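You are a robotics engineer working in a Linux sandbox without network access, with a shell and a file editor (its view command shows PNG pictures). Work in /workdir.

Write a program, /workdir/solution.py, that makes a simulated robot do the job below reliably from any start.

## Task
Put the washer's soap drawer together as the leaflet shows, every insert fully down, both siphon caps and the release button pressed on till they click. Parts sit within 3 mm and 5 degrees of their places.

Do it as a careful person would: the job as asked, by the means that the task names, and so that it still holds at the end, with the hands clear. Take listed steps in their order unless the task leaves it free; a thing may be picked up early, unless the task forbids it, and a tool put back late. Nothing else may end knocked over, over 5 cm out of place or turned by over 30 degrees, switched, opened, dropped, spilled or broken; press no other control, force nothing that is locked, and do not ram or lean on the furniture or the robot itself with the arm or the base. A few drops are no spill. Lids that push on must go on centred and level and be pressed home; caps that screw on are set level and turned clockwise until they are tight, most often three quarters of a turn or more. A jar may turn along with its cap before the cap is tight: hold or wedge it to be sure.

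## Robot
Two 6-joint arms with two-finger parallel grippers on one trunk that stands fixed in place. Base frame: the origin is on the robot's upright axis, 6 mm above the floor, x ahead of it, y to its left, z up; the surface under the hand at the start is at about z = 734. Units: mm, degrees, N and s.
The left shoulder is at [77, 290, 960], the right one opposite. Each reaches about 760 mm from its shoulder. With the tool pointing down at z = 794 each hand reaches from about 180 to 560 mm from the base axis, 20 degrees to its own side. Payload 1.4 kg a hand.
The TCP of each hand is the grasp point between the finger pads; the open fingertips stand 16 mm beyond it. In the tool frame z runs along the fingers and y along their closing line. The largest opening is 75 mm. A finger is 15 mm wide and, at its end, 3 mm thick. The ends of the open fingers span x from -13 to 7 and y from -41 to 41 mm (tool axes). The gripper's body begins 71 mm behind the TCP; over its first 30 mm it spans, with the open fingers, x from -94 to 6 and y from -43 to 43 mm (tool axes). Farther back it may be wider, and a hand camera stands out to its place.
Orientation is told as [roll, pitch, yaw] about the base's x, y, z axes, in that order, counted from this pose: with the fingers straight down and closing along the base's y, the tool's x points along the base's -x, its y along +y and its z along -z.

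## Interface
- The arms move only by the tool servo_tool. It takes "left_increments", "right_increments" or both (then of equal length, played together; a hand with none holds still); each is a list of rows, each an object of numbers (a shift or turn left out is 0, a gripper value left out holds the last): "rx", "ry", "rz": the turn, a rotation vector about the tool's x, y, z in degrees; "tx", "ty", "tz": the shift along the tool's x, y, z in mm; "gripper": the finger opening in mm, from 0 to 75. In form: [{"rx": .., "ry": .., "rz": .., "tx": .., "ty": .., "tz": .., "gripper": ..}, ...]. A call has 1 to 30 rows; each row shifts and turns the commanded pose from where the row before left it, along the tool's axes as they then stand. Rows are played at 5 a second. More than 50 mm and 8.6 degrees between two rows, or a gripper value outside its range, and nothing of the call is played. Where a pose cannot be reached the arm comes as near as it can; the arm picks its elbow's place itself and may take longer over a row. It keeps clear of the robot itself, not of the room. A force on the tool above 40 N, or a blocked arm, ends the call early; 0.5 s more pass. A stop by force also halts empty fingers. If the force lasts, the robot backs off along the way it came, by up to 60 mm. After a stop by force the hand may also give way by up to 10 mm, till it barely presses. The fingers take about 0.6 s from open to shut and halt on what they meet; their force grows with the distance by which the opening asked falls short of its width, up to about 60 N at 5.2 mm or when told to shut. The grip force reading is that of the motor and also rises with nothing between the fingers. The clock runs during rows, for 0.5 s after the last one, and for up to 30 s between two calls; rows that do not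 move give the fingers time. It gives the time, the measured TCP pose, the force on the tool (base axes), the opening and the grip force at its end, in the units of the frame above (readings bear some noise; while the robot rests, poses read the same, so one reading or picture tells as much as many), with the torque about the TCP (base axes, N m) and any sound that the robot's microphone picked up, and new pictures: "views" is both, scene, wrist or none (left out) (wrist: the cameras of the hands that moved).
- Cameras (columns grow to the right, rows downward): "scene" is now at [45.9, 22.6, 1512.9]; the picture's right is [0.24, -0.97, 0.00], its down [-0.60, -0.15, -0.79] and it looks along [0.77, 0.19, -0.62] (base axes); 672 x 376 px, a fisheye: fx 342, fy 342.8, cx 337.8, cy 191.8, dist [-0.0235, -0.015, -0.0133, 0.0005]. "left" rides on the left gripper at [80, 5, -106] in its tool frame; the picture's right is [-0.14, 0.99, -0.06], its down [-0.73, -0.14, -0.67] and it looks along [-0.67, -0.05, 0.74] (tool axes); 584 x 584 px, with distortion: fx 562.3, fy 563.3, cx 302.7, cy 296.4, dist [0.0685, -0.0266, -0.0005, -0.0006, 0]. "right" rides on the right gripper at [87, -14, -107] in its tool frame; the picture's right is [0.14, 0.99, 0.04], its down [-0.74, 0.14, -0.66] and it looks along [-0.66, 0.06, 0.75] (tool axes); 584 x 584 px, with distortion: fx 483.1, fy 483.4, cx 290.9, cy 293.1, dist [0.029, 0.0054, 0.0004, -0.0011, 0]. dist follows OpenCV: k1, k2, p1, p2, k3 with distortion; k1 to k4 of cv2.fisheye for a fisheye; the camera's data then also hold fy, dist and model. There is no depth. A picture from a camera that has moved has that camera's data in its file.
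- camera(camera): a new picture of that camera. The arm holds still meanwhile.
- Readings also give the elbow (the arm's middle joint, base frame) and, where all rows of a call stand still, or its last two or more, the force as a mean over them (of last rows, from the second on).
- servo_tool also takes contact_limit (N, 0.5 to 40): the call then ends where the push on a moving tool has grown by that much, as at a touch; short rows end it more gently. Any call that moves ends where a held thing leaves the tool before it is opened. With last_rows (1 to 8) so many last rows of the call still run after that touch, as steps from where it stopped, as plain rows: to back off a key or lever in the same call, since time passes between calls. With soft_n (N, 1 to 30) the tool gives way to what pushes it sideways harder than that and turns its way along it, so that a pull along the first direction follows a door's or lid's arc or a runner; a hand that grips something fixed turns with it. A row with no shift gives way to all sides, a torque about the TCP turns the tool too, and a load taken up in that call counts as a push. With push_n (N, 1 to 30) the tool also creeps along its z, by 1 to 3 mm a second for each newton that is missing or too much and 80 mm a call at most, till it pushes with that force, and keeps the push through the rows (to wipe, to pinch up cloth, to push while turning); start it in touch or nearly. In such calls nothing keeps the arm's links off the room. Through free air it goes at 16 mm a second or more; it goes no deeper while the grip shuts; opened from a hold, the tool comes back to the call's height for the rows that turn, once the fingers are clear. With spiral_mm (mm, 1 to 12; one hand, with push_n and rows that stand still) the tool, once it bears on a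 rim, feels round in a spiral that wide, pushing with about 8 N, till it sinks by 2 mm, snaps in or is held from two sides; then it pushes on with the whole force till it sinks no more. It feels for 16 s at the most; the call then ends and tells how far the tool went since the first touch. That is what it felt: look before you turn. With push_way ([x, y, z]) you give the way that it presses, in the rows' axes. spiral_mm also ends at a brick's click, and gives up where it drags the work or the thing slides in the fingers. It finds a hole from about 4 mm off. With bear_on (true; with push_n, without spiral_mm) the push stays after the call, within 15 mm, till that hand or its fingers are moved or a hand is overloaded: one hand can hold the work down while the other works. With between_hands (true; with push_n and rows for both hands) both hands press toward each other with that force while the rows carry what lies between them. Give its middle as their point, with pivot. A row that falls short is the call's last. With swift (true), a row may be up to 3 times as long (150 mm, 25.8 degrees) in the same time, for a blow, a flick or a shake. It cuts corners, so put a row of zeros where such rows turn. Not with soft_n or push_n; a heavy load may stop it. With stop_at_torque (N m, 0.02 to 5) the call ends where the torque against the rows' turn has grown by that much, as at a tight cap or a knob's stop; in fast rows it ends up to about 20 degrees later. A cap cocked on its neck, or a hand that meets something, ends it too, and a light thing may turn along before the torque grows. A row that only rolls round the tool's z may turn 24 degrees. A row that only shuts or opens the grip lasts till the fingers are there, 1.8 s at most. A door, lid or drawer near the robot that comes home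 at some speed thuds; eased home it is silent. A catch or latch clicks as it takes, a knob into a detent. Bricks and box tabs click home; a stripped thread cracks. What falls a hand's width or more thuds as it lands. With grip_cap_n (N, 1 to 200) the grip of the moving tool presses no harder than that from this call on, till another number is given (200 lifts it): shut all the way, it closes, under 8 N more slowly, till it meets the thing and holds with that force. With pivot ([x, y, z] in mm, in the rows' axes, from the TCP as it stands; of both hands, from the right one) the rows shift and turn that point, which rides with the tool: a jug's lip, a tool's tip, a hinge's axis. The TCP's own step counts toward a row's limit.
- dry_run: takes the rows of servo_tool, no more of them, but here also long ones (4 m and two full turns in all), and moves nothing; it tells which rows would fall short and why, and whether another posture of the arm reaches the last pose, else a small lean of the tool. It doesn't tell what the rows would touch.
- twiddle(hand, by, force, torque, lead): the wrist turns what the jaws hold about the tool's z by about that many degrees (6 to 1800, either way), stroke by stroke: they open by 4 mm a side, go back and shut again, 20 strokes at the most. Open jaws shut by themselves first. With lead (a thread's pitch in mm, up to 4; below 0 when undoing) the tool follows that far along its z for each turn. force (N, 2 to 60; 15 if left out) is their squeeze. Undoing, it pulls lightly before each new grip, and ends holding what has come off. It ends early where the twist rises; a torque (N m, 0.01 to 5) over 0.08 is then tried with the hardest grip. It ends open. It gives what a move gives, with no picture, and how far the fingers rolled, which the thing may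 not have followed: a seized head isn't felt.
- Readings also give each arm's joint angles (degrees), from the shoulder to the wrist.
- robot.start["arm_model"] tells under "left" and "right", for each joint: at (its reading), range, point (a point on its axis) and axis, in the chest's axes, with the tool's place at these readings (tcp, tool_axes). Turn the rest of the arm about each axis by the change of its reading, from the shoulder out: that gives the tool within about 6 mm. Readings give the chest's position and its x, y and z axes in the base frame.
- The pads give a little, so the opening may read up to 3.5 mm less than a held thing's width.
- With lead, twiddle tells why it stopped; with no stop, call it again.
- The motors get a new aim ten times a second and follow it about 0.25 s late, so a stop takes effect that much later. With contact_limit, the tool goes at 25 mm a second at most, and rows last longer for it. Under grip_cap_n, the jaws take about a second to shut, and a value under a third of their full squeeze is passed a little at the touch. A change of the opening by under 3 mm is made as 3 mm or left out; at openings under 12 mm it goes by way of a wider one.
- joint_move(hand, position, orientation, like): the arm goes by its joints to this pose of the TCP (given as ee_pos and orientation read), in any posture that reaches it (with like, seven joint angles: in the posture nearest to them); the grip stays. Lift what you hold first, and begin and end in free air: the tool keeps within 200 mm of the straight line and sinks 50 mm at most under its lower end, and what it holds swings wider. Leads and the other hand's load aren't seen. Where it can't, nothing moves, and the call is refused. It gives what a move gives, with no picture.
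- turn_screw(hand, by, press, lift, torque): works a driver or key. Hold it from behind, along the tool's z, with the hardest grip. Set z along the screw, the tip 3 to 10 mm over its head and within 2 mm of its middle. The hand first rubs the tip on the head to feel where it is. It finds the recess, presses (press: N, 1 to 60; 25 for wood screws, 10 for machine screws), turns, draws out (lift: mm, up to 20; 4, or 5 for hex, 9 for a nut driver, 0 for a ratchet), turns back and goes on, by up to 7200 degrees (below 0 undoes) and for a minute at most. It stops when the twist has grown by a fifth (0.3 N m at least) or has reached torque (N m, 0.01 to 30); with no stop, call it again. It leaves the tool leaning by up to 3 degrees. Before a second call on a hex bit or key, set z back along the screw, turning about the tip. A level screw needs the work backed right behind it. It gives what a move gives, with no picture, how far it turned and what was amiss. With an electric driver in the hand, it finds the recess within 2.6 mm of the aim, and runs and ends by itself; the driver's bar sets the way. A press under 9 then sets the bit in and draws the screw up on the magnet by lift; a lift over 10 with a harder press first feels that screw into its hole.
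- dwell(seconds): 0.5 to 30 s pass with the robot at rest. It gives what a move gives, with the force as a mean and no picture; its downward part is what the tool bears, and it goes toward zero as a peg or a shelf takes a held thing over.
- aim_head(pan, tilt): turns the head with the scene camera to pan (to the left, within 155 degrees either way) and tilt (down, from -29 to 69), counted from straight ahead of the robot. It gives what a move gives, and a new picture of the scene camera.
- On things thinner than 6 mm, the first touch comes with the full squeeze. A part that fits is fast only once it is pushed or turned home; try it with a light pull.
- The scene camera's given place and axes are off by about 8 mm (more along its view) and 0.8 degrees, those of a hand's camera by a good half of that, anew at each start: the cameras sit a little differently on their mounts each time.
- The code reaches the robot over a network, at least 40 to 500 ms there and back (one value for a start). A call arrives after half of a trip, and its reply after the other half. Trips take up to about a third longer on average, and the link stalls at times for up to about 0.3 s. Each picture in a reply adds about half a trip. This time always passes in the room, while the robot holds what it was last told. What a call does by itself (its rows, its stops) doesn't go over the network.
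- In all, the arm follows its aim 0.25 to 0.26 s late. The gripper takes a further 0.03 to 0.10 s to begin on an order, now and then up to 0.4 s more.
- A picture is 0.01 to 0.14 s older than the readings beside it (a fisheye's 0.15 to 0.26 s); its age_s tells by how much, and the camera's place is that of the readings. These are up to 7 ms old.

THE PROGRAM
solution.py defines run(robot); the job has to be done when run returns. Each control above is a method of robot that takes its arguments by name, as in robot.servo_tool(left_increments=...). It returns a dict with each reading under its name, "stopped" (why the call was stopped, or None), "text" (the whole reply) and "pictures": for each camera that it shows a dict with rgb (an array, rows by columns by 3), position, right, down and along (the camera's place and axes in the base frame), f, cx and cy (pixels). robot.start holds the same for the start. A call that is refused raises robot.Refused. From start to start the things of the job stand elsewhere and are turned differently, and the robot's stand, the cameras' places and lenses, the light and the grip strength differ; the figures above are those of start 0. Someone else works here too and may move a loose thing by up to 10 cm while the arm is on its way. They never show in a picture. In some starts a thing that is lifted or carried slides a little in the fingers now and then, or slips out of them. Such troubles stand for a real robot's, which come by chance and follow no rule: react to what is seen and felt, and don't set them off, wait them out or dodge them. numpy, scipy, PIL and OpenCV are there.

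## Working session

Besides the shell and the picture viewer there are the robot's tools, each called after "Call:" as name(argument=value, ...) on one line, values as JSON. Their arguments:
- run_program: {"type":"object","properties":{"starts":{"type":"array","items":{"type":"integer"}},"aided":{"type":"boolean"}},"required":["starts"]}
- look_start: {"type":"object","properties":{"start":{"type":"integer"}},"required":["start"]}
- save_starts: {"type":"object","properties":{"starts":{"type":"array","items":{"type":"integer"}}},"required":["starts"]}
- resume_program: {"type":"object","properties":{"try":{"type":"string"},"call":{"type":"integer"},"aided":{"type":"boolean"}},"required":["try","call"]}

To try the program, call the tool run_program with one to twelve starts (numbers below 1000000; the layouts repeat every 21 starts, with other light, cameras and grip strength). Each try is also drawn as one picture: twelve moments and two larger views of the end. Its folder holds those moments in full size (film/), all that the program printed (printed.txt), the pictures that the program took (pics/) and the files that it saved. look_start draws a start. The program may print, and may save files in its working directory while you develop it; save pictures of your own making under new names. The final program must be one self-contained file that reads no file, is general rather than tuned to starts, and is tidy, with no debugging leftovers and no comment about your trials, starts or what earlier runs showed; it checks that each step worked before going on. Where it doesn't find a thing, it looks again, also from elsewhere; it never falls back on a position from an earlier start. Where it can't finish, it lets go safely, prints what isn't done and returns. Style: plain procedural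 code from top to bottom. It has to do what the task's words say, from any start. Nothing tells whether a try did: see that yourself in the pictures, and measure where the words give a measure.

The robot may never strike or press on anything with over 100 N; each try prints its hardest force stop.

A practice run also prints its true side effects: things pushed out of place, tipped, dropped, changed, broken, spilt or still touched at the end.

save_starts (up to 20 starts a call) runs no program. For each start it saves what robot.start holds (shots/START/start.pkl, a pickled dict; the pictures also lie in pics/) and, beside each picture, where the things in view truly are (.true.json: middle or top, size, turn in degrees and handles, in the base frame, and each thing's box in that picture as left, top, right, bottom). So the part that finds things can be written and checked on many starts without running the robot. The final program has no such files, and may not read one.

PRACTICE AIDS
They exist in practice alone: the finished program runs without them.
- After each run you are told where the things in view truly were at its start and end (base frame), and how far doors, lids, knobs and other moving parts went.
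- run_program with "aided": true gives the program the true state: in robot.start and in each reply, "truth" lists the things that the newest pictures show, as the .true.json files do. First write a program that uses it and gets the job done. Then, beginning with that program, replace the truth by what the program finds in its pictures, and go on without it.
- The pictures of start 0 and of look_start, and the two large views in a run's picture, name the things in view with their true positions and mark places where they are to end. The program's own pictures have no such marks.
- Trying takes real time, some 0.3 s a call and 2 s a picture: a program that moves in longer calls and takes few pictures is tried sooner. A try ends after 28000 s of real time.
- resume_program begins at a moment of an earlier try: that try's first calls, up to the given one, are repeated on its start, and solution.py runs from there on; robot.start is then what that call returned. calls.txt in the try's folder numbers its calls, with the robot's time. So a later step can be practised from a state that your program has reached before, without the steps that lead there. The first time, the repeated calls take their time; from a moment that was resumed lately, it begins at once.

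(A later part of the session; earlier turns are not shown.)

View /workdir/runs/017_start0/film.png

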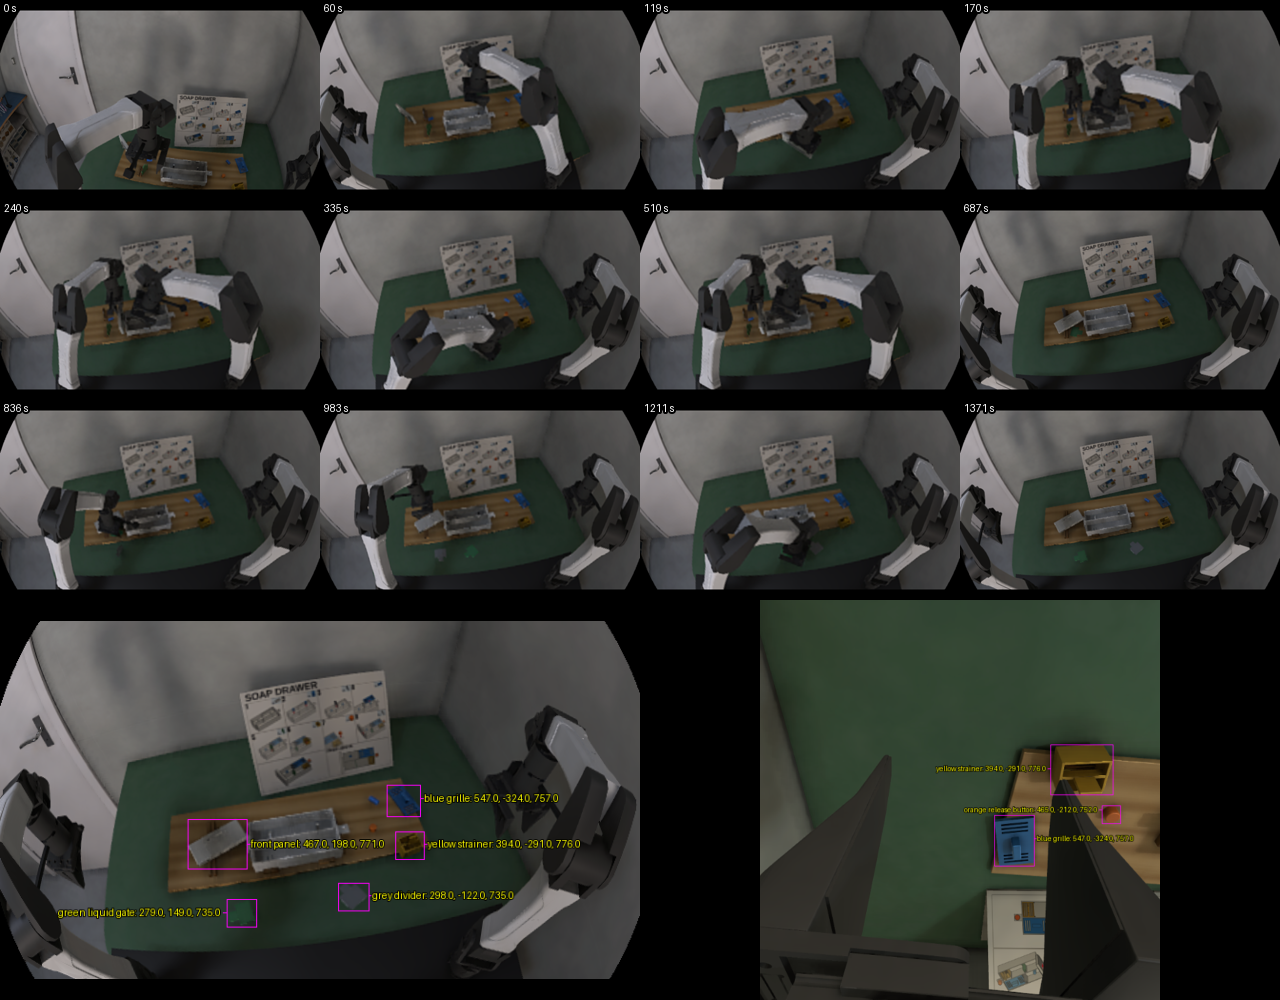

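```bash
cd /workdir && awk -F/ '$1>=60 && $1<=215' runs/017_start0/log.txt | cut -c1-150
```

```text
60/17   registered 0.53 184 [-0.9  0.4  2.  -0.1 -0.1 -0. ]
60/17 inspect panel 0.7 [-2.4 -0.1 -1.  -0.7 -0.2  0.5]
60/17 PLAN front panel panel left 2.39 True 23.0 [0, 0] [281.3 -46.1 734.5] [441.  110.2 747.5]
62/18   registered 0.59 297 [-0.1 -1.6 -2.2 -0.3 -0.2  0.1]
62/18 take panel 0.5 258 [-0.1  0.8  0.5  0.4  0.3  0.7]
67/18 gripped 13.5 [-1.2 -0.4 -1.5  0.9 -0.4 -0. ]
69/18 lift [-0.6  0.  -4.3]
74/20   drawer left 0.72 421 [-1.4 -2.6 -0.3 -0.1 -0.7 -0. ]
74/20   drawer right 0.7 950 [-0.1  0.2  0.8  0.3 -0.1 -0.1]
74/20 in hand 2 0.62 590 [ 2.4 -0.5 -0.5 -1.1  0.7  0.3]
76/20 lined up [ 0.2 -1.6  0.  -0.6 -1.2 -0.1] [ 0.2  3.7 11.   0.2 -0.   0.1]
78/22   drawer left 0.72 433 [-0.7  0.3  0.   0.   0.2  0.1]
78/22   drawer right 0.67 949 [-0.   0.  -0.1 -0.   0.  -0. ]
78/22 in hand 2 0.62 613 [ 0.2 -0.  -0.1 -0.1 -0.2 -0.1]
80/22 lined up [ 0.4 -0.4  0.  -0.2 -1.1  0.2] [ 1.5  3.8 12.   0.4 -0.5 -0.2]
81/22   land 1.1 [-0.2  1.7  2.3 -3.8  0.2 -0.2] [-5.3  1.9 -1.8]
82/22   land 1.1 [-0.3  1.9  1.4 -3.9  0.3 -0.2] [-5.   3.   1.9]
83/22   land 1.45 [-0.3  2.4  1.2 -3.8  0.3 -0.2] [-2.   0.2  2.8]
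85/24   drawer left 0.7 421 [ 1.3  0.7 -1.   0.1 -0.2  0.1]
85/24   drawer right 0.65 934 [ 0.1 -0.  -0.1 -0.  -0.  -0. ]
85/24 in hand 2 0.62 628 [-0.3  0.   0.   0.   0.1 -0. ]
85/24   on rim [ 0.3  1.3  2.2 -4.1  0.2 -0.2]
86/24   feel 1.3 [-1.6  0.2  2.2 -4.4  0.5 -0.2] [-2.8  0.3  3.2]
87/24   land 1.1 [-0.3  1.3  2.3 -4.3  0.4 -0.2] [-2.9  0.8  3.9]
89/26   drawer left 0.7 419 [-0.   0.5 -0.2  0.1  0.   0. ]
89/26   drawer right 0.65 935 [-0.   0.  -0.  -0.  -0.1 -0. ]
89/26 in hand 2 0.61 628 [-0.1 -0.1  0.2 -0.   0.  -0.1]
89/26   on rim [ 0.2  1.3  2.3 -4.3  0.3 -0.2]
90/26   feel 1.3 [-0.5 -0.   2.5 -4.6  0.4 -0.2] [-1.2  0.3  3.8]
91/26   feel 1.9 [-1.1 -0.4  2.4 -4.7  0.5 -0.2] [-3.1  0.9  3.3]
92/26   land 1.1 [-0.2  1.1  2.5 -4.6  0.4 -0.1] [-5.   2.2  2.3]
93/26   land 1.45 [ 0.2  0.9  2.5 -4.6  0.3 -0.1] [-3.   1.8  2.5]
94/26   land 1.8 [-0.2  0.8  2.4 -4.7  0.3 -0.1] [-4.9  1.4  4.3]
96/28   drawer left 0.7 418 [-0.5  0.5  0.2 -0.1  0.2  0. ]
96/28   drawer right 0.65 931 [-0.  -0.1  0.1  0.1  0.   0. ]
96/28 in hand 2 0.61 630 [ 0.1  0.  -0.2  0.1 -0.  -0.1]
96/28   on rim [ 0.4  1.2  2.4 -4.5  0.3 -0.1]
97/28   feel 1.3 [-1.3  1.   2.3 -4.7  0.7 -0.1] [-5.8  1.9  5.1]
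98/28   land 1.1 [-0.2  1.9  2.4 -4.5  0.5 -0.1] [-4.9  2.2  3.6]
100/30   drawer left 0.7 417 [ 0.7  0.6 -0.2  0.1 -0.2  0. ]
100/30   drawer right 0.64 932 [ 0.1 -0.  -0.1 -0.1 -0.  -0.1]
100/30 in hand 2 0.6 630 [ 0.  0.  0.  0. -0. -0.]
100/30   on rim [ 0.3  1.2  2.5 -4.6  0.4 -0.1]
101/30   feel 1.3 [-0.8  0.4  2.6 -4.9  0.6 -0.1] [-3.5  0.6  3. ]
102/30   feel 1.9 [-1.5  0.2  2.7 -4.9  0.7 -0.1] [-4.9  0.4  2.2]
103/30   land 1.1 [ 0.4  0.1  3.  -5.1  0.5 -0.1] [-6.8  2.7  1.1]
104/30   land 1.45 [ 1.   0.6  2.7 -5.   0.5 -0.2] [-3.6  0.9  2.4]
105/30   land 1.8 [ 0.5  0.6  2.8 -5.2  0.5 -0.1] [-5.6  2.3  3.9]
107/30 lift [-1.9  0.7 -3.4]
111/32   drawer left 0.72 428 [-0.5 -1.4  0.5 -0.2  0.  -0.1]
111/32   drawer right 0.69 1037 [ 0.2 -0.   1.  -0.   0.  -0.1]
111/32 in hand 2 0.62 594 [ 0.  -0.   0.1  0.1 -0.1 -0.1]
112/32 lined up [ 0.1 -0.5  0.  -0.3 -0.7  0. ] [ 0.4  1.9  5.2 -0.   0.1 -0. ]
114/34   drawer left 0.71 406 [-0.3 -1.6  0.2 -0.1 -0.  -0. ]
114/34   drawer right 0.67 1037 [-0.2  0.2 -0.   0.  -0.   0.1]
114/34 in hand 2 0.61 605 [-0.1 -0.   0.1 -0.   0.  -0. ]
120/34 lined up [ 0.2 -0.   0.   0.6 -1.1  0.3] [ 0.9  1.9  5.7 -0.4 -0.8 -0.3]
121/34   land 1.1 [ 0.7  1.8  1.5 -3.7 -0.5 -0.3] [-1.5  1.4  0.9]
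122/34   land 1.1 [ 0.4  2.4  1.2 -3.6 -0.5 -0.3] [-4.   1.4  1.6]
123/34   land 1.45 [ 0.1  2.3  1.  -3.7 -0.3 -0.3] [-6.4  2.   2.3]
124/34   land 1.8 [ 0.2  2.   1.2 -3.9 -0.2 -0.3] [-6.1  2.4  3.5]
126/36   drawer left 0.7 439 [ 0.6  1.8 -0.8  0.2 -0.   0.1]
126/36   drawer right 0.67 1011 [ 0. -0.  0.  0.  0.  0.]
126/36 in hand 2 0.62 615 [-0.2  0.   0.   0.  -0.2 -0. ]
126/36   on rim [ 1.9  1.7  2.  -3.8 -0.4 -0.4]
127/36   feel 1.3 [-0.2  1.3  2.1 -4.2 -0.1 -0.3] [-4.1  1.5  5. ]
128/36   feel 1.9 [-1.2  1.3  2.  -4.3 -0.  -0.4] [-3.4 -0.2  4.1]
129/36   feel 2.6 [-1.7  1.2  2.  -4.4  0.1 -0.5] [-5.1  0.2  4.6]
130/36   feel 3.4 [-8.  -0.8  1.9 -4.8  1.3 -0.5] [-4.3 -0.8  4.1]
131/36   land 1.1 [-5.9  0.1  2.3 -4.5  1.  -0.5] [-4.6  1.8  1.9]
132/36   land 1.45 [-5.   0.1  2.2 -4.5  0.9 -0.6] [-5.2  2.   3.3]
134/38   drawer left 0.68 386 [ 0.   0.8  0.1 -0.2 -0.  -0.2]
134/38   drawer right 0.68 1032 [-0.1  0.1 -0.1 -0.  -0.   0. ]
134/38 in hand 2 0.63 614 [ 0.1  0.  -0.1  0.1 -0.2 -0. ]
134/38   on rim [-4.1  0.1  2.2 -4.4  0.9 -0.4]
135/38   feel 1.3 [-1.7  0.3  2.3 -4.4  0.7 -0.5] [-2.3  0.3  3.5]
136/38   feel 1.9 [-0.7  0.4  2.2 -4.4  0.5 -0.5] [-7.4  3.8  2.6]
137/38   feel 2.6 [ 3.   4.4 -1.6 -3.9 -0.1 -0.4] [-7.2  4.2  2.1]
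138/38   land 1.1 [ 1.2  4.6 -2.1 -4.   0.1 -0.4] [-5.4  2.4  2.5]
139/38   land 1.45 [ 0.1  4.9 -1.9 -4.   0.2 -0.3] [-6.   3.3  2.6]
141/40   drawer left 0.67 382 [ 0.5 -0.9 -0.1  0.1  0.   0.1]
141/40   drawer right 0.66 1016 [ 0.2 -0.6  0.2  0.1 -0.  -0. ]
141/40 in hand 2 0.61 565 [-0.1 -0.   0.1 -0.1  0.1 -0. ]
141/40   on rim [-0.9  4.4 -2.  -4.1  0.2 -0.4]
143/40 lift [-0.4  0.4 -2.6]
147/42   drawer left 0.72 439 [-0.6 -1.1  0.8 -0.   0.  -0.1]
147/42   drawer right 0.68 990 [ 1.2 -0.8 -0.6 -0.2  0.  -0.2]
147/42 in hand 2 0.63 611 [ 0.2 -0.  -0.   0.1  0.  -0. ]
150/42 lined up [ 0.2  0.2  0.   0.4 -1.4 -0.2] [ 1.6  2.9  8.7 -0.3 -0.8  0.1]
152/44   drawer left 0.72 445 [-0.  -0.3  0.4 -0.1  0.   0.1]
152/44   drawer right 0.66 988 [ 0.   0.1 -0.1 -0.1  0.  -0. ]
152/44 in hand 2 0.6 619 [ 0.  -0.  -0.4 -0.1 -0.2 -0.1]
152/44 lined up [-0.1 -0.2  0.   0.2 -1.2 -0.2] [ 1.3  3.2  8.6 -0.1 -0.6  0.1]
153/44   land 1.1 [-0.5  1.4  1.8 -4.1 -0.1  0.1] [-7.   1.5 -1.1]
154/44   land 1.1 [-0.8  2.3  1.2 -3.9 -0.1  0.1] [-3.8  2.3  2.1]
155/44   land 1.45 [-1.2  2.3  1.  -4.   0.1  0.1] [-6.3  2.5  2.2]
156/44   land 1.8 [-0.8  2.7  0.9 -3.9 -0.   0.1] [-2.7  0.1  3.4]
158/46   drawer left 0.7 417 [ 0.7  1.5 -1.2  0.1 -0.1 -0.1]
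158/46   drawer right 0.65 970 [ 0.1 -0.   0.   0.   0.   0. ]
158/46 in hand 2 0.62 622 [-0.   0.  -0.1  0.  -0.1  0. ]
158/46   on rim [ 0.6  2.   2.2 -3.9 -0.1  0.2]
159/46   feel 1.3 [-0.5  0.7  2.8 -4.4  0.1  0.2] [-2.5  0.1  3.7]
160/46   feel 1.9 [-0.9  0.4  2.9 -4.7  0.3  0.3] [-4.9  1.4  3.4]
161/46   feel 2.6 [-1.8 -0.2  3.  -5.1  0.6  0.3] [-3.5  1.1  4.8]
162/46   land 1.1 [-0.9  1.1  3.3 -5.   0.4  0.4] [-5.   2.2  1.6]
163/46   land 1.45 [-0.8  1.2  3.2 -5.   0.4  0.4] [-6.3  2.9  0.9]
164/46   land 1.8 [-0.6  1.3  3.1 -5.   0.3  0.4] [-6.   2.7  2.3]
166/48   drawer left 0.69 416 [-0.5  0.7  0.3  0.1  0.2  0.3]
166/48   drawer right 0.65 981 [-0.1  0.  -0.  -0.  -0.   0. ]
166/48 in hand 2 0.61 624 [-0.   0.1  0.2  0.1 -0.1  0.1]
166/48   on rim [ 0.1  1.9  2.6 -4.7  0.1  0. ]
167/48   feel 1.3 [ 0.3  0.7  2.7 -5.   0.3 -0.1] [-3.   1.3  4.3]
168/48   feel 1.9 [ 1.  -0.2  3.  -5.3  0.4 -0.2] [-4.4  1.8  3.1]
169/48   feel 2.6 [ 1.4 -0.9  3.1 -5.4  0.4 -0.3] [-1.5  0.6  3.4]
170/48   feel 3.4 [-0.7 -7.5  4.  -6.8  0.9 -0.3] [-0.3 -0.1  4.6]
171/48   land 1.1 [-1.3 -5.7  4.2 -6.7  1.  -0.1] [-4.9  1.9  0.7]
172/48   land 1.45 [-1.5 -5.4  4.1 -6.6  1.  -0.1] [-4.9  1.5  2.4]
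173/48   land 1.8 [-1.7 -5.3  4.  -6.7  1.  -0. ] [-5.8  1.5  3.1]
175/50   drawer left 0.71 419 [-0.9 -0.5  0.2 -0.   0.  -0.2]
175/50   drawer right 0.66 977 [ 0.1 -0.   0.  -0.   0.  -0. ]
175/50 in hand 2 0.62 616 [ 0.1 -0.  -0.   0.1 -0.3 -0. ]
175/50   on rim [-2.1 -4.2  3.8 -6.4  0.9  0.2]
176/50   feel 1.3 [-1.8 -1.8  3.4 -6.1  0.9  0.2] [-6.4  2.4  2.9]
177/50   feel 1.9 [-0.6  3.3  2.5 -5.5  0.7  0.3] [-5.5  1.1  4.1]
178/50   land 1.1 [-1.2  2.   2.9 -5.7  0.8  0.3] [-7.4  2.9  1.6]
179/50   land 1.45 [-1.   1.6  3.  -5.8  0.8  0.3] [-1.5  0.9  3.1]
181/52   drawer left 0.69 407 [ 0.6  0.6  0.2  0.1 -0.   0.2]
181/52   drawer right 0.66 982 [-0.  -0.   0.1  0.1 -0.   0. ]
181/52 in hand 2 0.61 624 [-0.1 -0.  -0.1 -0.   0.1 -0. ]
181/52   on rim [-0.5  0.9  2.8 -5.9  0.8  0.2]
182/52   feel 1.3 [ 1.6  1.5  2.9 -5.8  0.6 -0. ] [-1.5  1.7  2.9]
183/52   land 1.1 [ 0.1  0.5  3.1 -6.2  0.9  0. ] [-6.8  1.7  0.7]
184/52   land 1.45 [-0.5  0.6  3.2 -6.5  1.   0.1] [-7.6  1.7  1.9]
185/52   land 1.8 [-0.6  0.5  3.1 -6.6  1.1  0.1] [-6.7  2.   2. ]
187/52 lift [ 7.1 -2.5 -1.1]
191/54   drawer left 0.54 448 [-0.6 -2.8  0.   1.1 -0.3  0.5]
191/54   drawer right 0.69 994 [-0.3  0.  -0.   0.   0.   0. ]
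191/54 in hand 2 0.61 597 [ 0.2 -0.1  0.7  0.  -0.2  0.1]
194/54 lined up [ 0.4 -0.6  0.  -0.2 -1.1 -0.3] [ 1.2  3.3 10.5  0.2 -0.4  0.3]
196/56   drawer left 0.72 434 [ 0.4  0.5  0.8 -1.1  0.2 -0.6]
196/56   drawer right 0.67 994 [ 0.  0. -0. -0.  0. -0.]
196/56 in hand 2 0.61 619 [-0.3 -0.  -0.5 -0.1  0.3 -0.1]
199/56 lined up [-0.7 -0.1  0.  -1.  -0.9 -0.1] [ 1.7  4.3 10.2  0.4  0.4  0.1]
200/56   land 1.1 [-0.3  3.8  4.6 -3.2  0.8  0. ] [-3.9  1.9 -1.5]
201/56   land 1.1 [-1.1  2.3  1.4 -3.7  1.1  0.1] [-5.6  2.4 -1.2]
202/56   land 1.1 [-0.8  2.8  1.1 -3.6  1.   0.1] [-5.7  2.   1.3]
203/56   land 1.45 [-0.3  2.9  0.9 -3.6  1.1  0. ] [-7.8  2.3  2.6]
205/58   drawer left 0.73 414 [ 0.6  1.6 -1.  -0.  -0.  -0.1]
205/58   drawer right 0.66 969 [ 0.1  0.  -0.  -0.   0.  -0. ]
205/58 in hand 2 0.62 624 [-0.1  0.1 -0.1  0.1 -0.2  0.1]
205/58   on rim [ 1.2  2.5  2.  -3.4  1.1  0. ]
206/58   feel 1.3 [-0.1  1.2  1.9 -3.7  1.4  0. ] [-5.8  1.3  2.9]
207/58   feel 1.9 [-0.3  1.   2.  -3.9  1.5  0. ] [-4.8  1.7  2.3]
208/58   feel 2.6 [-1.3  0.5  2.4 -4.   1.7 -0. ] [-1.4  0.6  3.7]
209/58   feel 3.4 [-17.9 -21.3  -4.5  -8.5   5.2  -0.1] [ 0.2  0.2 -0.8]
210/58   land 1.1 [-17.8 -20.3 -12.4  -8.6   5.5  -0.1] [-3.3  0.3  0.2]
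212/58 lift [ 1.3 -1.4 -1.7]
213/58 TROUBLE the front panel does not go in
```

```bash
cd /workdir && grep -vE "drawer (left|right)|registered|spot|in hand" runs/017_start2/log.txt | awk -F/ '$1>=25' | cut -c1-130
```

```text
26/12 tour right (270, -60) 0.64 657 [-0.2 -1.  -0.7 -0.  -0.3  0.1]
28/13 tour right (220, 0) 0.63 1756 [-1.4 -0.  -3.4 -0.5  0.2  0.1]
29/13    end -1 0.51 1.0
29/13    end -1 0.45 1.0
29/13    end -1 0.43 0.92
29/13    end -1 0.91 0.99
29/13    end -1 0.78 1.03
29/13 checkpoint front panel
31/14 inspect panel 0.66 [-0.5 -0.2 -0.  -0.2 -0.4  0. ]
31/14 PLAN front panel panel left 2.62 True 23.0 [-10, -10] [508.7 268.  759.7] [477.9  73.  759.1]
33/15 take panel 0.69 279 [-2.2 -0.6  4.   0.7  0.5 -0. ]
40/15 gripped 13.3 [ 1.3  1.1 -1.5 -0.8 -0.1  0.1]
42/15 lift [ 0.9  0.3 -3.9]
50/17 lined up [-0.1 -0.3  0.  -1.1 -0.3  0.2] [-0.1  0.4  1.2 -0.1  1.1 -0.2]
54/19 lined up [-0.6 -0.2  0.  -0.6 -0.4 -0.2] [ 0.3  1.4  2.8 -0.1  0.5  0.2]
55/19   land 1.1 [ 0.3  1.4 -2.3 -3.6  0.7  0.2] [-0.9  1.   1. ]
56/19   land 1.1 [ 0.1  1.6 -2.8 -3.5  0.8  0.2] [-3.1  1.1  2.6]
58/21   on rim [-0.6  2.  -1.8 -3.7  0.5  0.2]
59/21   feel 2.5 [ -0.5  -5.1 -13.2  -5.5   0.9  -0.1] [-1.   1.5 -0.3]
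60/21   land 1.1 [ -0.7  -2.6 -15.4  -5.2   0.9  -0. ] [-6.9  4.1  0.8]
61/21   push 0.0 [ 0.3 -0.4 20.3 -0.2 -0.1  0.2] [ 6.7 -3.  -1.2] 13.3
62/21   push 0.0 [-0.5 -0.8  6.  -0.3 -0.  -0.2] [-1.  -0.8  0.2] 13.3
63/21   push 0.0 [-0.6 -0.6  0.6 -0.3  0.1 -0.1] [0.  0.3 3.8] 13.3
64/21   push 0.0 [-0.1 -0.9  1.4 -0.2 -0.1 -0.2] [ 4.  -1.5  5.2] 13.3
65/21   push 4.0 [-0.9 -1.1 -0.1 -0.3  0.1 -0.1] [-0.2  0.2  8.5] 13.3
66/21   push 8.0 [-1.  -0.9 -1.3 -0.3  0.1 -0.1] [ 2.4 -0.9 13.4] 13.3
67/21 relaxed [-0.6 -0.4  0.7 -0.2 -0.1 -0. ]
73/23 RESULT front panel 0.57 [-0.3  0.2  1.3  0.3  0.2  0.4] []
73/23 checkpoint divider
75/24 inspect divider 0.72 [ 0.2  0.4  0.4 -0.1  0.1 -0.2]
75/24 PLAN divider divider left 2.78 True 29.0 [-35, -35] [557.9 160.1 760.2] [514.2 -42.5 762.1]
77/25 take divider 0.67 207 [-2.3 -1.5  0.5 -0.   0.1 -0.2]
84/25 gripped 2.2 [0.1 0.5 1.9 0.1 0.  0. ]
86/25 lift [ 0.3  0.3 -2.6]
100/27 lined up [ 1.3 -1.   0.  -1.5  0.6  0.1] [-1.  -1.2  0.1  0.7  1.4 -0.1]
105/29 lined up [ 0.6  0.4  0.  -1.  -0.   0.2] [ 1.4  0.5  5.7  0.5  0.6 -0.2]
106/29   land 1.1 [-1.6 -4.  -1.8 -3.2  1.4 -0.2] [0.3 1.  1.1]
107/29   land 1.1 [-1.4 -5.1 -3.2 -3.4  1.4 -0.3] [ 0.7 -1.   2.3]
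108/29   land 1.1 [-0.9 -5.4 -3.3 -3.4  1.4 -0.3] [ 0.3 -0.5  3.1]
110/31   on rim [-2.  -3.3 -1.7 -3.2  1.3 -0.1]
111/31   feel 2.5 [-0.6  2.1 -7.5 -2.6  1.   0.1] [ 0.  -0.9  2. ]
112/31   land 1.1 [ -1.5   0.5 -17.2  -3.2   1.6   0.1] [-3.2  2.6  0. ]
113/31   push 0.0 [ 0.3  0.6 19.8  0.  -0.3  0.1] [ 5.6 -5.8 -0.9] 2.2
114/31   push 0.0 [-0.2  0.3  9.2  0.  -0.3  0.1] [ 0.2 -0.3  2. ] 2.2
115/31   push 0.0 [ 0.1  1.   1.   0.2 -0.3  0.1] [ 0.1 -0.7  2.7] 2.2
116/31   push 0.0 [ 0.3  0.9  1.1  0.1 -0.2  0.1] [-4.6  4.6  2.8] 2.2
117/31   push 4.0 [-0.4  0.9 -0.4  0.1 -0.   0.1] [ 0.9 -1.3 10.3] 2.2
118/31   push 8.0 [-0.2 -0.1 -1.7  0.  -0.1 -0. ] [ 1.6 -2.9 15.7] 2.2
119/31 relaxed [ 0.6  1.7  1.8  0.5 -0.2  0.1]
125/33 RESULT divider 0.69 [-0.1 -0.3  0.6 -0.   0.   0.1] []
125/33 checkpoint grille
127/34 inspect grille 0.82 [-0.8 -3.7  1.1 -0.3  0.1 -0. ]
127/34 PLAN grille grille right 2.41 True 38.0 [-30, -30] [ 632.7 -355.6  760.2] [517.6 -98.4 799.3]
129/35 take grille 0.83 463 [ 0.3  1.2 -0.4  0.2  0.1  0.2]
135/35 gripped 11.2 [ 1.8  0.4  0.3 -0.3 -0.5 -0.1]
137/35 lift [ 0.5 -0.8 -2.1]
144/37 lined up [ 0.8  0.4  0.   0.7 -0.9 -0.1] [-0.3  2.   9.7  0.1 -0.3  0.1]
148/39 lined up [-0.   0.1  0.   1.4 -0.4 -0.2] [-0.5  2.5  8.5  0.5 -1.1  0.2]
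149/39   land 1.1 [-1.4 -1.7 -1.6 -3.7 -0.3  0.3] [-7.2 -1.3 -0.4]
150/39   land 1.1 [-0.9 -1.9 -2.4 -3.8 -0.3  0.3] [-6.2 -1.6  3.1]
152/41   on rim [ 0.1 -1.1 -1.4 -3.6  0.   0.2]
153/41   feel 2.5 [ 2.4  1.6 -5.6 -3.3 -0.3  0. ] [-4.8 -0.1  1.6]
154/41   land 1.1 [ 1.7  0.9 -5.8 -3.5 -0.2  0. ] [-5.9 -2.1  2.6]
155/41   push 0.0 [-0.6  0.4  2.1 -0.2  0.2  0.1] [6.6 0.6 0.5] 11.2
156/41   push 4.0 [ 0.9  0.7  0.8  0.1 -0.1 -0.1] [2.8 0.8 3.5] 11.2
157/41   push 8.0 [ 1.  -0.2 -1.5 -0.1 -0.2  0. ] [-2.2 -1.  11. ] 11.2
158/41 relaxed [ 0.6  0.8  0.8  0.1  0.1 -0. ]
164/43 RESULT grille 0.8 [ 0.4 -0.6 -0.1 -0.   0.1 -0.1] []
164/43 checkpoint liquid gate
166/44 inspect gate 0.74 [ 0.3 -0.3 -0.4 -0.1  0.2  0.1]
166/44 PLAN liquid gate gate left 0.98 True 29.0 [-15, -15] [447.3 152.9 759.1] [454.3 -21.1 762.1]
168/45 take gate 0.69 232 [-0.7  0.3  0.6  0.1  0.   0.1]
173/45 gripped 2.2 [ 0.   0.4 -2.2 -0.4  0.5  0.2]
175/45 lift [ 0.  -0.3 -2.6]
184/47 lined up [ 0.9  0.1  0.  -0.8 -0.1  0.1] [ 1.2  0.4  5.7  0.5  0.4 -0.1]
186/49 lined up [ 0.2 -0.3  0.  -0.8  0.2 -0. ] [0.8 1.  5.2 0.7 0.4 0. ]
187/49   land 1.1 [-1.6 -3.1 -1.9 -3.1  1.   0.1] [-5.9  4.9 -0.2]
188/49   land 1.1 [-1.3 -3.1 -2.1 -3.   1.1 -0. ] [ 4.9 -3.6  8.7]
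190/51   on rim [-0.9 -2.8 -0.4 -3.2  0.4 -1. ]
191/51   feel 2.5 [-1.6 -0.7 -0.4 -3.   0.3 -0.8] [ 2.1 -1.5  7.6]
192/51   feel 4 [-0.6  2.8 -4.  -2.5  0.4 -0.6] [-5.8  2.7  1.4]
193/51   land 1.1 [ -0.8   0.6 -14.   -3.2   0.8  -0.8] [-1.6  1.2  0.8]
194/51   push 0.0 [ 1.7  0.4 21.3 -0.2 -0.5 -0.1] [ 7.4 -5.4  0. ] 2.2
195/51   push 0.0 [ 0.9  0.2  7.4  0.  -0.4 -0.2] [0.7 0.1 1.3] 2.2
196/51   push 0.0 [ 1.2  0.2  2.2  0.1 -0.4 -0.1] [ 1.4 -1.1  6.8] 2.2
197/51   push 0.0 [ 1.1  0.1  2.3  0.  -0.3 -0.2] [-5.5  4.   1.4] 2.2
198/51   push 4.0 [ 1.   0.2  1.1  0.  -0.2 -0.1] [ 3.  -2.2 11.4] 2.2
199/51   push 8.0 [ 0.9  0.1  1.   0.1 -0.4 -0.2] [ 1.7 -1.  12.6] 2.2
200/51   push 12.0 [ 0.2 -0.7 -0.5 -0.3  0.  -0.1] [-3.5  2.9 13.9] 2.2
201/51 relaxed [ 1.1  0.6  2.8  0.  -0.3 -0.2]
203/51 lift [ 0.  -0.2 -2. ]
204/51 TROUBLE the left hand cannot reach its goal
219/52 down [-0.8 -0.5  2.3  1.4  2.1 -0.4] [-4.5  1.7  7.8]
223/52 checkpoint liquid gate
225/53 inspect gate 0.66 [ 1.1 -1.3  0.2 -0.   0.2 -0.1]
225/53 PLAN liquid gate gate left 0.97 True 29.0 [-15, -15] [340.2 138.8 747.4] [454.3 -21.1 762.1]
227/54 take gate 0.66 232 [-1.3 -1.   0.4  0.1  0.  -0.3]
231/54 gripped 2.2 [ 0.5  0.2 -1.8  0.2  0.4 -0. ]
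233/54 lift [ 0.8  0.4 -2.5]
239/56 lined up [ 1.4 -0.9  0.  -0.5 -0.9 -0.2] [ 0.5  0.2  7.  -0.3  0.   0.2]
243/58 lined up [-0.1 -0.4 -0.  -0.3 -0.8  0. ] [ 0.4  1.   3.8 -0.5  0.1 -0. ]
244/58   land 1.1 [-0.7 -1.3 -1.2 -3.9  0.5 -0. ] [-1.2  3.  -0.1]
245/58   land 1.1 [-1.4 -0.8 -5.  -4.   0.7  0.1] [-3.8  4.8  0.2]
246/58   land 1.1 [ -1.3  -0.2 -12.2  -4.2   1.    0.2] [-2.3  2.9 -0.1]
247/58   push 0.0 [ 0.2  1.2 22.5  0.1 -0.   0.3] [ 6.2 -3.8  0.5] 2.2
248/58   push 0.0 [-1.   0.4 10.2 -0.   0.1  0. ] [-1.3  0.7 -0.7] 2.2
249/58   push 0.0 [-0.1  0.7 -0.5  0.1 -0.1  0.1] [-0.6  1.5  1.8] 2.2
250/58   push 4.0 [-0.2  0.5 -1.6  0.1 -0.   0.1] [-1.2  0.4  6.8] 2.2
251/58   push 8.0 [-0.5 -0.  -2.7 -0.   0.1  0. ] [-1.   1.4 10.5] 2.2
252/58 relaxed [ 0.2  0.8  1.2  0.2 -0.1  0.1]
258/60 RESULT liquid gate 0.31 [ 0.2 -0.4  1.6  0.   0.1  0. ] []
258/60 checkpoint strainer
260/61 inspect strainer 0.65 [58.2 79.  -1.  -0.3 -0.2  0.1]
260/61 PLAN strainer strainer right 0.23 True 30.0 [0, 0] [ 486.9 -298.9  757. ] [ 460.9 -130.4  762.1]
262/62 take strainer 0.64 420 [-0.9 -0.6  0.5  0.  -0.2  0.9]
265/62 gripped 2.9 [ 0.5 -0.4  0.   0.1 -0.2  0.1]
267/62 lift [-0.1  0.9 -2.1]
274/64 lined up [ 0.2  0.6  0.   0.5 -0.8  0. ] [ 0.   1.6  5.4 -0.1 -0.3 -0. ]
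281/66 lined up [ 0.  -0.5  0.  -0.2 -1.  -0.2] [-1.1  2.2  6.4 -0.2  0.5  0.2]
282/66   land 1.1 [-1.5 -0.2  1.6 -3.8  3.3  0.2] [-1.4 -1.2  1.1]
283/66   land 1.1 [-1.4  0.3 -4.3 -4.1  3.2  0.2] [-2.2 -0.5  1.2]
284/66   land 1.1 [ -1.   -0.1 -10.9  -4.4   3.    0.1] [-0.8 -0.6  1.2]
285/66   push 0.0 [-0.3  0.7 22.  -0.   0.  -0.2] [ 6.8  2.  -0.6] 2.9
286/66   push 0.0 [-0.1 -0.5  9.1 -0.1  0.2  0.1] [-4.1 -1.3  0.8] 2.9
287/66   push 0.0 [ 0.2  0.2 -0.3 -0.   0.1 -0.1] [ 1.3 -0.1  1.7] 2.9
288/66   push 4.0 [-0.   0.3 -0.5 -0.1  0.2 -0.2] [2.4 0.2 7.2] 2.9
289/66   push 8.0 [ 0.2  0.1 -0.9 -0.   0.  -0.1] [ 4.   0.4 10.9] 3.2
290/66 relaxed [ 0.1 -0.1  0.3 -0.1  0.2 -0.2]
296/68 RESULT strainer 0.39 [ 0.1 -0.  -0.  -0.3 -0.1 -0.1] []
```

```bash
cd /workdir && grep -E "PLAN|TROUBLE|RESULT|!!|down|gripped|on rim" runs/017_start1/log.txt | cut -c1-180;  grep -E "PLAN|TROUBLE|RESULT|!!|down|gripped|on rim" runs/017_start3/log.txt | cut -c1-180
```

```text
31/14 PLAN front panel panel left 2.46 True 23.0 [-5, -5] [443.1 280.  742.7] [490.1 130.1 742.7]
37/15 gripped 13.5 [ 0.7 -0.3 -1.5 -0.1  0.   0. ]
61/21   on rim [ 0.   2.8  1.4 -2.9  0.4 -0. ]
67/23   on rim [ 0.1  2.8  1.5 -2.8  0.4  0. ]
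76/25   on rim [-1.  -2.6  1.9 -3.2  0.6  0.2]
82/27   on rim [-0.7  8.8  0.3 -1.7  0.7  0.2]
110/33 RESULT front panel 0.63 [-0.1  0.3  1.3 -0.4  0.2  0.3] []
112/34 PLAN divider divider left 2.04 True 29.0 [-25, -25] [450.9 227.9 743.6] [535.5  17.9 745.7]
119/35 gripped 2.2 [-0.2  1.7  1.5 -0.8  0.1  0.4]
122/35 TROUBLE the left hand cannot reach its goal
129/36 down [-1.4  0.   2.2  0.2  0.2 -0.2] [-1.5  3.1  4.7]
137/38 PLAN divider strainer right 3.04 False 30.0 [-9, 5] [ 439.9 -272.1  737.2] [ 380.  -300.   730.7]
143/39 gripped 3.0 [ 0.1 -0.3 -2.3 -0.5  0.3  0.3]
152/40 down [-1.  -0.3  0.8  0.1  0.2 -0.4] [-0.8  0.5  6. ]
161/42 PLAN divider strainer right 3.0 False 30.0 [0, 0] [ 379.4 -300.4  731.3] [340.  -30.  730.7]
166/43 gripped 3.0 [-0.6 -0.1 -1.9  0.1  0.3 -0. ]
185/44 down [ 1.1 -0.2  0.5 -1.7  1.6 -0.1] [-3.  -1.7  7.1]
193/46 PLAN divider strainer left 3.0 False 30.0 [0, 0] [340.9 -29.4 729.9] [330.  140.  730.7]
201/47 gripped 3.0 [-1.3 -1.5  0.1  0.2 -0.4 -0.3]
210/48 down [-3.3  1.1  0.3  0.1  0.3  0.3] [-2.7  2.3  7. ]
218/50 PLAN divider button right 5.19 False 46.0 [-40, -40] [ 523.6 -158.5  742.9] [340.   40.  730.7]
227/51 gripped 18.9 [ 1.4  0.3  3.4 -0.1 -0.2 -0.1]
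237/52 down [ 1.5  4.2  2.1  0.6 -0.4  0.2] [-4.2 -4.8  9.3]
245/54 PLAN divider button left 3.59 False 46.0 [0, 0] [345.9  49.  731.3] [370.  -60.  730.7]
254/55 gripped 19.2 [ 0.5 -1.5  1.2  0.9 -1.3  0.3]
263/56 down [-0.1 -1.   1.5 -0.2 -0.1  0.4] [-3.2  5.   5.1]
272/58 PLAN divider button right 3.6 False 46.0 [0, 0] [373.4 -60.2 730.8] [340.   40.  730.7]
282/59 gripped 18.9 [ 1.4 -1.3 -1.7  0.   0.1 -0.3]
291/60 down [-4.2 -2.7 -0.7 -0.7  0.4  0.2] [-2.8 -1.9  6.9]
299/62 PLAN divider button left 3.59 False 46.0 [0, 0] [334.9  36.  731.3] [370.  -60.  730.7]
308/63 gripped 19.2 [-0.3 -1.   2.1  0.8 -1.3  0. ]
317/64 down [0.4 0.5 1.7 0.2 0.2 0.4] [-1.   1.2  4.9]
326/66 PLAN divider button right 3.6 False 46.0 [0, 0] [374.  -58.9 730.7] [340.   40.  730.7]
336/67 gripped 18.9 [ 0.7 -5.5 -0.4 -0.2  0.7 -0.3]
345/68 down [ 0.3 -6.5  0.9  0.1  1.6 -0.1] [-2.4 -2.8  7.1]
353/70 PLAN divider button left 3.59 False 46.0 [0, 0] [339.8  32.5 731.1] [370.  -60.  730.7]
362/71 gripped 19.2 [-0.1 -0.1  0.9  1.  -1.   0. ]
374/72 down [ 0.7 -0.2  1.4 -0.2  0.5  0.3] [-0.8  2.7  6.5]
383/74 PLAN divider button right 3.6 False 46.0 [0, 0] [373.4 -59.8 730.8] [340.   40.  730.7]
392/75 gripped 18.9 [ 1.3 -3.9 -1.1 -0.3  0.2  0.1]
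401/76 down [ 0.6 -5.6  0.6  0.2  1.2 -0.4] [-3.4 -3.4  7.9]
409/78 PLAN divider button left 3.59 False 46.0 [0, 0] [339.7  34.3 731.1] [370.  -60.  730.7]
419/79 gripped 18.9 [-0.6 -0.7  1.6  0.9 -0.4 -0.2]
428/80 down [-3.5 -3.5  1.1  0.1 -0.4 -0.5] [-1.1  2.1  4.3]
437/82 PLAN divider button right 3.6 False 46.0 [0, 0] [369.7 -62.6 730.8] [340.   40.  730.7]
447/83 gripped 18.9 [-2.1 -2.9 -1.  -0.3  0.1  0. ]
456/84 down [-6.4 -5.2  0.3 -1.3  0.6  0.2] [0.1 0.3 6.3]
464/86 PLAN divider button left 3.59 False 46.0 [0, 0] [334.4  34.7 731.3] [370.  -60.  730.7]
474/87 gripped 19.2 [-0.9 -0.3  1.   1.2 -1.1 -0.1]
486/88 down [-1.9 -1.3  0.5  0.2  0.4 -0.1] [-1.4  3.3  5.9]
495/90 PLAN divider button right 3.6 False 46.0 [0, 0] [370.8 -59.5 730.8] [340.   40.  730.7]
504/91 gripped 18.6 [ 0.3 -2.5 -0.6 -0.3  0.2 -0.2]
513/92 down [-2.6 -0.9  0.  -0.7  0.   0.3] [-3.3 -3.8  7.5]
521/94 PLAN divider button left 3.59 False 46.0 [0, 0] [337.8  38.7 731.3] [370.  -60.  730.7]
530/95 gripped 18.9 [-0.8 -1.   1.2  0.7 -0.7 -0.3]
541/96 down [-1.1 -0.1  1.   0.4  0.3  0.2] [0.2 0.7 5.5]
550/98 PLAN divider button right 3.6 False 46.0 [0, 0] [371.7 -58.2 730.8] [340.   40.  730.7]
559/99 gripped 18.9 [-0.2 -4.3 -1.  -0.5  0.4  0.3]
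568/100 down [-2.  -0.2  0.1 -0.6  0.1  0.1] [-0.9 -0.5  6.2]
576/102 PLAN divider button left 3.59 False 46.0 [0, 0] [337.6  39.5 731.2] [370.  -60.  730.7]
584/103 gripped 18.9 [-0.9 -1.9  1.1  0.3 -0.8 -0.3]
593/104 down [-0.6 -1.2  1.  -0.7  0.   0.2] [-0.7  3.2  4.1]
31/14 PLAN front panel panel left 8.42 False 23.0 [-5, -5] [530.6 353.2 745.6] [281.8 -36.8 732.6]
48/15 gripped 13.3 [ 0.3  0.6 -2.1  0.1 -0.1  0. ]
60/16 down [-0.9  1.6  3.2  1.9 -0.7 -0.6] [-3.1  4.6  6.4]
66/17 PLAN front panel panel left 2.39 True 23.0 [0, 0] [283.1 -35.1 732.1] [439.3 148.4 744.6]
71/18 gripped 13.3 [-1.4 -0.6 -0.7  0.4 -0.  -0.3]
88/24   on rim [ 0.3  3.2  1.9 -2.8  1.1 -0.1]
95/26   on rim [-1.6 -0.6 -1.4 -4.   1.5 -0.3]
112/28 RESULT front panel 0.58 [-0.1  0.2  1.3 -0.3  0.   0.1] []
114/29 PLAN divider divider left 0.6 True 29.0 [-15, -15] [406.  269.9 745.1] [478.4  33.8 747.6]
120/30 gripped 2.1 [ 0.7  0.1 -0.7  0.4  0.  -0.3]
157/36 RESULT divider 0.66 [0.3 0.2 1.1 0.  0.2 0.1] []
159/37 PLAN grille grille right 0.88 True 38.0 [-15, -15] [ 557.  -223.7  745.8] [483.2 -22.  784.8]
168/38 gripped 11.0 [-0.1  0.4  1.1 -0.5 -0.3  0. ]
193/44   on rim [-2.2 -3.  -0.7 -4.6  1.4 -0.1]
205/46 RESULT grille 0.71 [ 0.3 -0.4 -0.2 -0.1  0.4 -0.2] []
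208/47 PLAN liquid gate gate left 0.18 True 29.0 [-5, -5] [507.3 233.6 744.4] [418.   53.7 747.6]
215/48 gripped 2.1 [ 1.8  0.5  1.6 -1.2 -0.2  0.4]
240/54 RESULT liquid gate 0.41 [-0.1  0.1  1.3 -0.3  0.   0. ] []
242/55 PLAN strainer strainer right 0.22 True 30.0 [0, 0] [ 471.8 -272.5  743.7] [427.3 -55.4 747.6]
252/56 gripped 3.0 [ 0.3 -1.3 -2.   1.3 -0.1  0.1]
275/62   on rim [-3.5  2.8  1.5 -2.7  4.   0.1]
281/64   on rim [ 0.1 -5.6 -1.6 -4.6  3.   0.1]
306/70   on rim [-1.9 -1.9 -1.8 -4.6  3.6 -0.1]
324/72 RESULT strainer 0.43 [ 0.  -0.2  0.1 -0.1  0.2 -0.2] []
```

```bash
cd /workdir && awk -F/ '$1>=450 && $1<=490' runs/017_start0/log.txt | cut -c1-150; sed -n 470,480p runs/017_start0/calls.txt | cut -c1-300; cat dev/moves.py; cat dev/load.py; cat dev/tail.py
```

```text
450/114   land 1.8 [-2.  -3.2  1.9 -4.4  1.4  0. ] [-1.6  1.4  2.7]
452/116   drawer left 0.7 459 [ 0.4 -0.  -0.1 -0.2 -0.  -0.1]
452/116   drawer right 0.66 1002 [-0.   0.  -0.1 -0.   0.  -0. ]
452/116 in hand 2 0.61 641 [ 0.   0.2  0.1  0.2 -0.8  0.2]
452/116   on rim [-2.  -2.8  1.9 -3.7  1.4  0. ]
453/116   feel 1.3 [-1.9 -1.9  1.7 -3.6  1.4  0. ] [-5.4  2.2  3.8]
454/116   feel 1.9 [-1.3 -1.4  1.8 -3.5  1.3  0. ] [-3.7  1.9  5.4]
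455/116   feel 2.6 [ 0.   3.1  1.  -2.7  1.1  0. ] [-2.9  2.7  4.3]
456/116   land 1.1 [-1.   2.1  1.3 -2.8  1.3  0. ] [-1.8  0.   4.3]
458/118   drawer left 0.7 443 [ 0.1  0.4  0.2 -0.  -0.1 -0. ]
458/118   drawer right 0.66 995 [ 0.  -0.1  0.1  0.1 -0.   0. ]
458/118 in hand 2 0.6 644 [ 0.1  0.  -0.2  0.  -0.  -0. ]
458/118   on rim [-0.6  1.9  1.3 -3.   1.3  0.1]
459/118   feel 1.3 [-0.1 -0.1  1.6 -3.4  1.3 -0. ] [-2.6  2.2  2. ]
460/118   feel 1.9 [ 0.3 -0.6  1.7 -3.5  1.2 -0. ] [-2.7  1.3  2.6]
461/118   land 1.1 [-0.6  0.9  1.6 -3.2  1.3  0.1] [-3.9  2.   1.4]
462/118   land 1.45 [-0.7  1.2  1.5 -3.2  1.3  0.1] [-4.   1.   2.1]
463/118   land 1.8 [-0.6  1.3  1.3 -3.2  1.3  0.1] [-3.   1.9  2. ]
465/120   drawer left 0.71 443 [-0.5 -0.1 -0.2 -0.   0.2  0. ]
465/120   drawer right 0.66 999 [ 0.   0.  -0.  -0.1  0.  -0. ]
465/120 in hand 2 0.61 643 [ 0.1 -0.   0.1 -0.  -0.1 -0. ]
465/120   on rim [-0.6  1.9  1.4 -2.9  1.3  0.1]
466/120   feel 1.3 [ 0.1  0.6  1.6 -3.1  1.2 -0. ] [-2.4  1.3  3.6]
467/120   feel 1.9 [ 0.2 -0.3  1.5 -3.2  1.2 -0. ] [-2.9  2.6  2.7]
468/120   feel 2.6 [ 0.4 -0.7  1.6 -3.3  1.2 -0. ] [-2.4  2.8  4.1]
469/120   feel 3.4 [ 0.7 -1.3  1.8 -3.4  1.2 -0. ] [-3.6  4.7  2.6]
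470/120   land 1.1 [ 0.   0.9  1.4 -3.1  1.3 -0. ] [-3.5  1.7  0.1]
471/120   land 1.45 [-0.   1.4  1.3 -3.   1.2  0.1] [-4.5  1.8  1.8]
472/120   land 1.8 [-0.3  1.4  1.1 -3.   1.3  0.1] [-7.   3.   3.3]
474/120 lift [-4.5  2.7 -2.4]
475/120 !! stopped in row 8 (left hand): the held thing left the tool; the commanded pose is now the measured one []
475/120 TROUBLE the left arm was stopped: stopped in row 8 (left hand): the held thing left the tool; the commanded pose is now the measured one
475/120 TROUBLE the panel is not where it should be
475/120 checkpoint front panel
480/121 overview [1.2 0.7 0.9 0.1]
482/122   registered 0.63 859 [1.2 2.8 0.1 0.2 0.3 0.3]
482/122    spot panel [460.  195.  747.5] [1 0] 0.71 0.71
484/123   registered 0.67 297 [ 0.8 -1.1  0.8 -0.1 -0.  -0. ]
484/123 inspect panel 0.64 [-0.5  0.8  1.3 -0.2 -0.4 -0.4]
486/124   registered 0.67 329 [-0.3  0.3  0.5 -0.1  0.1  0. ]
486/124 inspect panel 0.66 [ 0.2 -0.3 -0.3 -0.  -0.3 -0.1]
488/125   registered 0.79 272 [-1.   1.1 -0.3  0.   0.4 -0.2]
488/125 inspect divider 0.51 [ 4.   2.7 -0.  -0.2  0.2 -0.6]
488/125 PLAN front panel divider left 10.05 False 29.0 [-5, -5] [519.1 219.4 748.5] [300.  140.  735.5]
490/126   registered 0.73 124 [-0.3 -0.9  0.3  0.  -0.  -0.1]
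490/126 take divider 0.32 141 [-0.3 -0.1  0.2 -0.2 -0.   1.2]
470 665.7 s servo_tool
471 666.7 s servo_tool
472 667.7 s servo_tool
473 669.1 s servo_tool
474 671.1 s servo_tool
475 673.7 s servo_tool
476 676.7 s servo_tool
477 677.5 s joint_move
478 681.4 s servo_tool
479 685.6 s servo_tool
480 686.7 s aim_head
"""moves.py start : when did things truly move (aided runs)"""
exec(open('/workdir/dev/load.py').read())
run=sys.argv[1] if '/' in sys.argv[1] else sorted(glob.glob('runs/*_start'+sys.argv[1]))[-1]
R=pickle.load(open(run+'/replies.pkl','rb'));last={}
for i,r in enumerate(R):
    for t in r[3].get('truth',[]) or []:
        if 'cap' in t['name']: continue
        c=np.r_[t.get('centre',t.get('top')),t.get('yaw',0)];n=t['name']
        if n in last and np.abs(c-last[n][1]).max()>1.5: print('calls',last[n][0],'-',i+1,n,last[n][1],'->',c)
        last[n]=(i+1,c)
exec(open('/workdir/dev/v.py').read())
import zlib
def log(*a):
    if VERB: print(*[round(float(x),2) if isinstance(x,(float,np.floating)) else x for x in a])
def keep(*a): pass
VERB=1
np.set_printoptions(precision=1,suppress=True,linewidth=200)
def picfiles(run):
    return sorted([f for f in glob.glob(run+'/pics/*.png') if '/000_' not in f],key=lambda f:int(os.path.basename(f).split('_')[0]))
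def fat(run,s):
    f=picfiles(run)[s['pic']-1];p=json.load(open(f[:-3]+'json'))
    v=make_view(dict(position=[0,0,0],right=X,down=Y,along=Z,f=1,cx=0,cy=0,rgb=cv2.imread(f)[:,:,::-1].copy()))
    v.update({k:x for k,x in s.items() if k!='range'})
    v['range']=np.frombuffer(zlib.decompress(s['range'][1]),np.float32).reshape(s['range'][2]).copy();return v
def load(run,k=0):
    tag,a,w=pickle.load(open(sorted(glob.glob(run+'/state_*.pkl'))[k],'rb'))
    WORLD.clear();WORLD.update(w);WORLD['views']=[fat(run,s) for s in w.get('views',[])]
    for h in HANDS: ARMS[h].clear();ARMS[h].update(a[h])
    for k in KINDS.values(): k.pop('tables',0)
NAME={'cap':'blue siphon cap','button':'orange release button','divider':'grey divider','gate':'green liquid gate','grille':'blue grille','strainer':'yellow strainer','panel':'front panel'}
def truths(run):
    T={}
    for r in pickle.load(open(run+'/replies.pkl','rb')):
        for t in r[3].get('truth',[]) or []: T[(t['name'],tuple(np.round(np.array(t.get('centre',t.get('top')))/8)))]=t
    return list(T.values())
def true_parts(run):
    T=truths(run);d=[t for t in T if t['name']=='soap drawer'][0]
    D=pose(d['centre'],turn(Z*d['yaw']))@pose((-11.5,0,-24));M=WORLD['board']@inv(D);out=[]
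    for k in NAME:
        for t in T:
            if t['name']==NAME[k]: out.append((k,apply(M,t['centre']),t))
    return out

import pickle,time,faulthandler,traceback,zlib
np.set_printoptions(precision=1,suppress=True,linewidth=200)
RESUME=None;DEV={'calls':0,'pics':0,'t':0,'replies':[],'kept':[],'wait':0}
def log(*a):
    print('%d/%d'%(DEV['calls'],DEV['pics']),*[round(float(x),2) if isinstance(x,(float,np.floating)) else x for x in a],file=DEV['log'],flush=True)
def slim(x):
    if isinstance(x,dict) and 'gx' in x:
        return {k:(('z',zlib.compress(v.tobytes()),v.shape) if k=='range' else v) for k,v in x.items() if k not in('gx','gy','rgb','maps','blur','colours','ballot')}
    if isinstance(x,(list,tuple)): return type(x)(slim(y) for y in x)
    return x
def keep(tag,*a):
    DEV['kept'].append(pickle.loads(pickle.dumps((tag,DEV['calls'])+tuple(slim(x) for x in a))))
def checkpoint(tag):
    log('checkpoint',tag)
    pickle.dump((tag,ARMS,{k:slim(v) for k,v in WORLD.items()}),open('state_%04d.pkl'%DEV['calls'],'wb'))
_make_view=make_view
def make_view(picture):
    return dict(_make_view(picture),pic=picture.get('pic',0))
class Proxy:
    def __init__(s,r): s.r=r;s.start=r.start;s.Refused=r.Refused
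    def __getattr__(s,name):
        def call(**kw):
            faulthandler.dump_traceback_later(400,exit=True,file=DEV['log'])
            if DEV['calls']>3500 or time.time()-DEV['t0']>3600: raise SystemError('budget')
            t=time.time();DEV['calls']+=1;r=getattr(s.r,name)(**kw);DEV['wait']+=time.time()-t
            for p in r.get('pictures',{}).values(): DEV['pics']+=1;p['pic']=DEV['pics']
            DEV['t']=r.get('time_s',DEV['t'])
            DEV['replies'].append((name,{h:ARMS[h].get('aim') for h in HANDS},[k for k in kw],{k:v for k,v in r.items() if k not in('pictures',)}))
            snd=[l for l in r.get('text','').splitlines() if 'sound' in l.lower() or 'heard' in l.lower()]
            if r.get('stopped') or snd: log('!!',r.get('stopped'),snd)
            return r
        return call
_run=run
def run(robot):
    DEV.update(log=open('log.txt','w'),t0=time.time())
    faulthandler.dump_traceback_later(400,exit=True,file=DEV['log'])
    try:
        if RESUME:
            tag,a,w=pickle.loads(RESUME);w['views']=[];WORLD.update(w)
            for h in HANDS: ARMS[h].update(a[h])
            resume(Proxy(robot),tag)
        else: _run(Proxy(robot))
    except Exception: print(traceback.format_exc()[-900:])
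    finally:
        faulthandler.cancel_dump_traceback_later()
        pickle.dump(DEV['replies'],open('replies.pkl','wb'));pickle.dump(DEV['kept'],open('kept.pkl','wb'))
        print('calls %d pics %d sim %.0f real %.0f wait %.0f'%(DEV['calls'],DEV['pics'],DEV['t'],time.time()-DEV['t0'],DEV['wait']))
```

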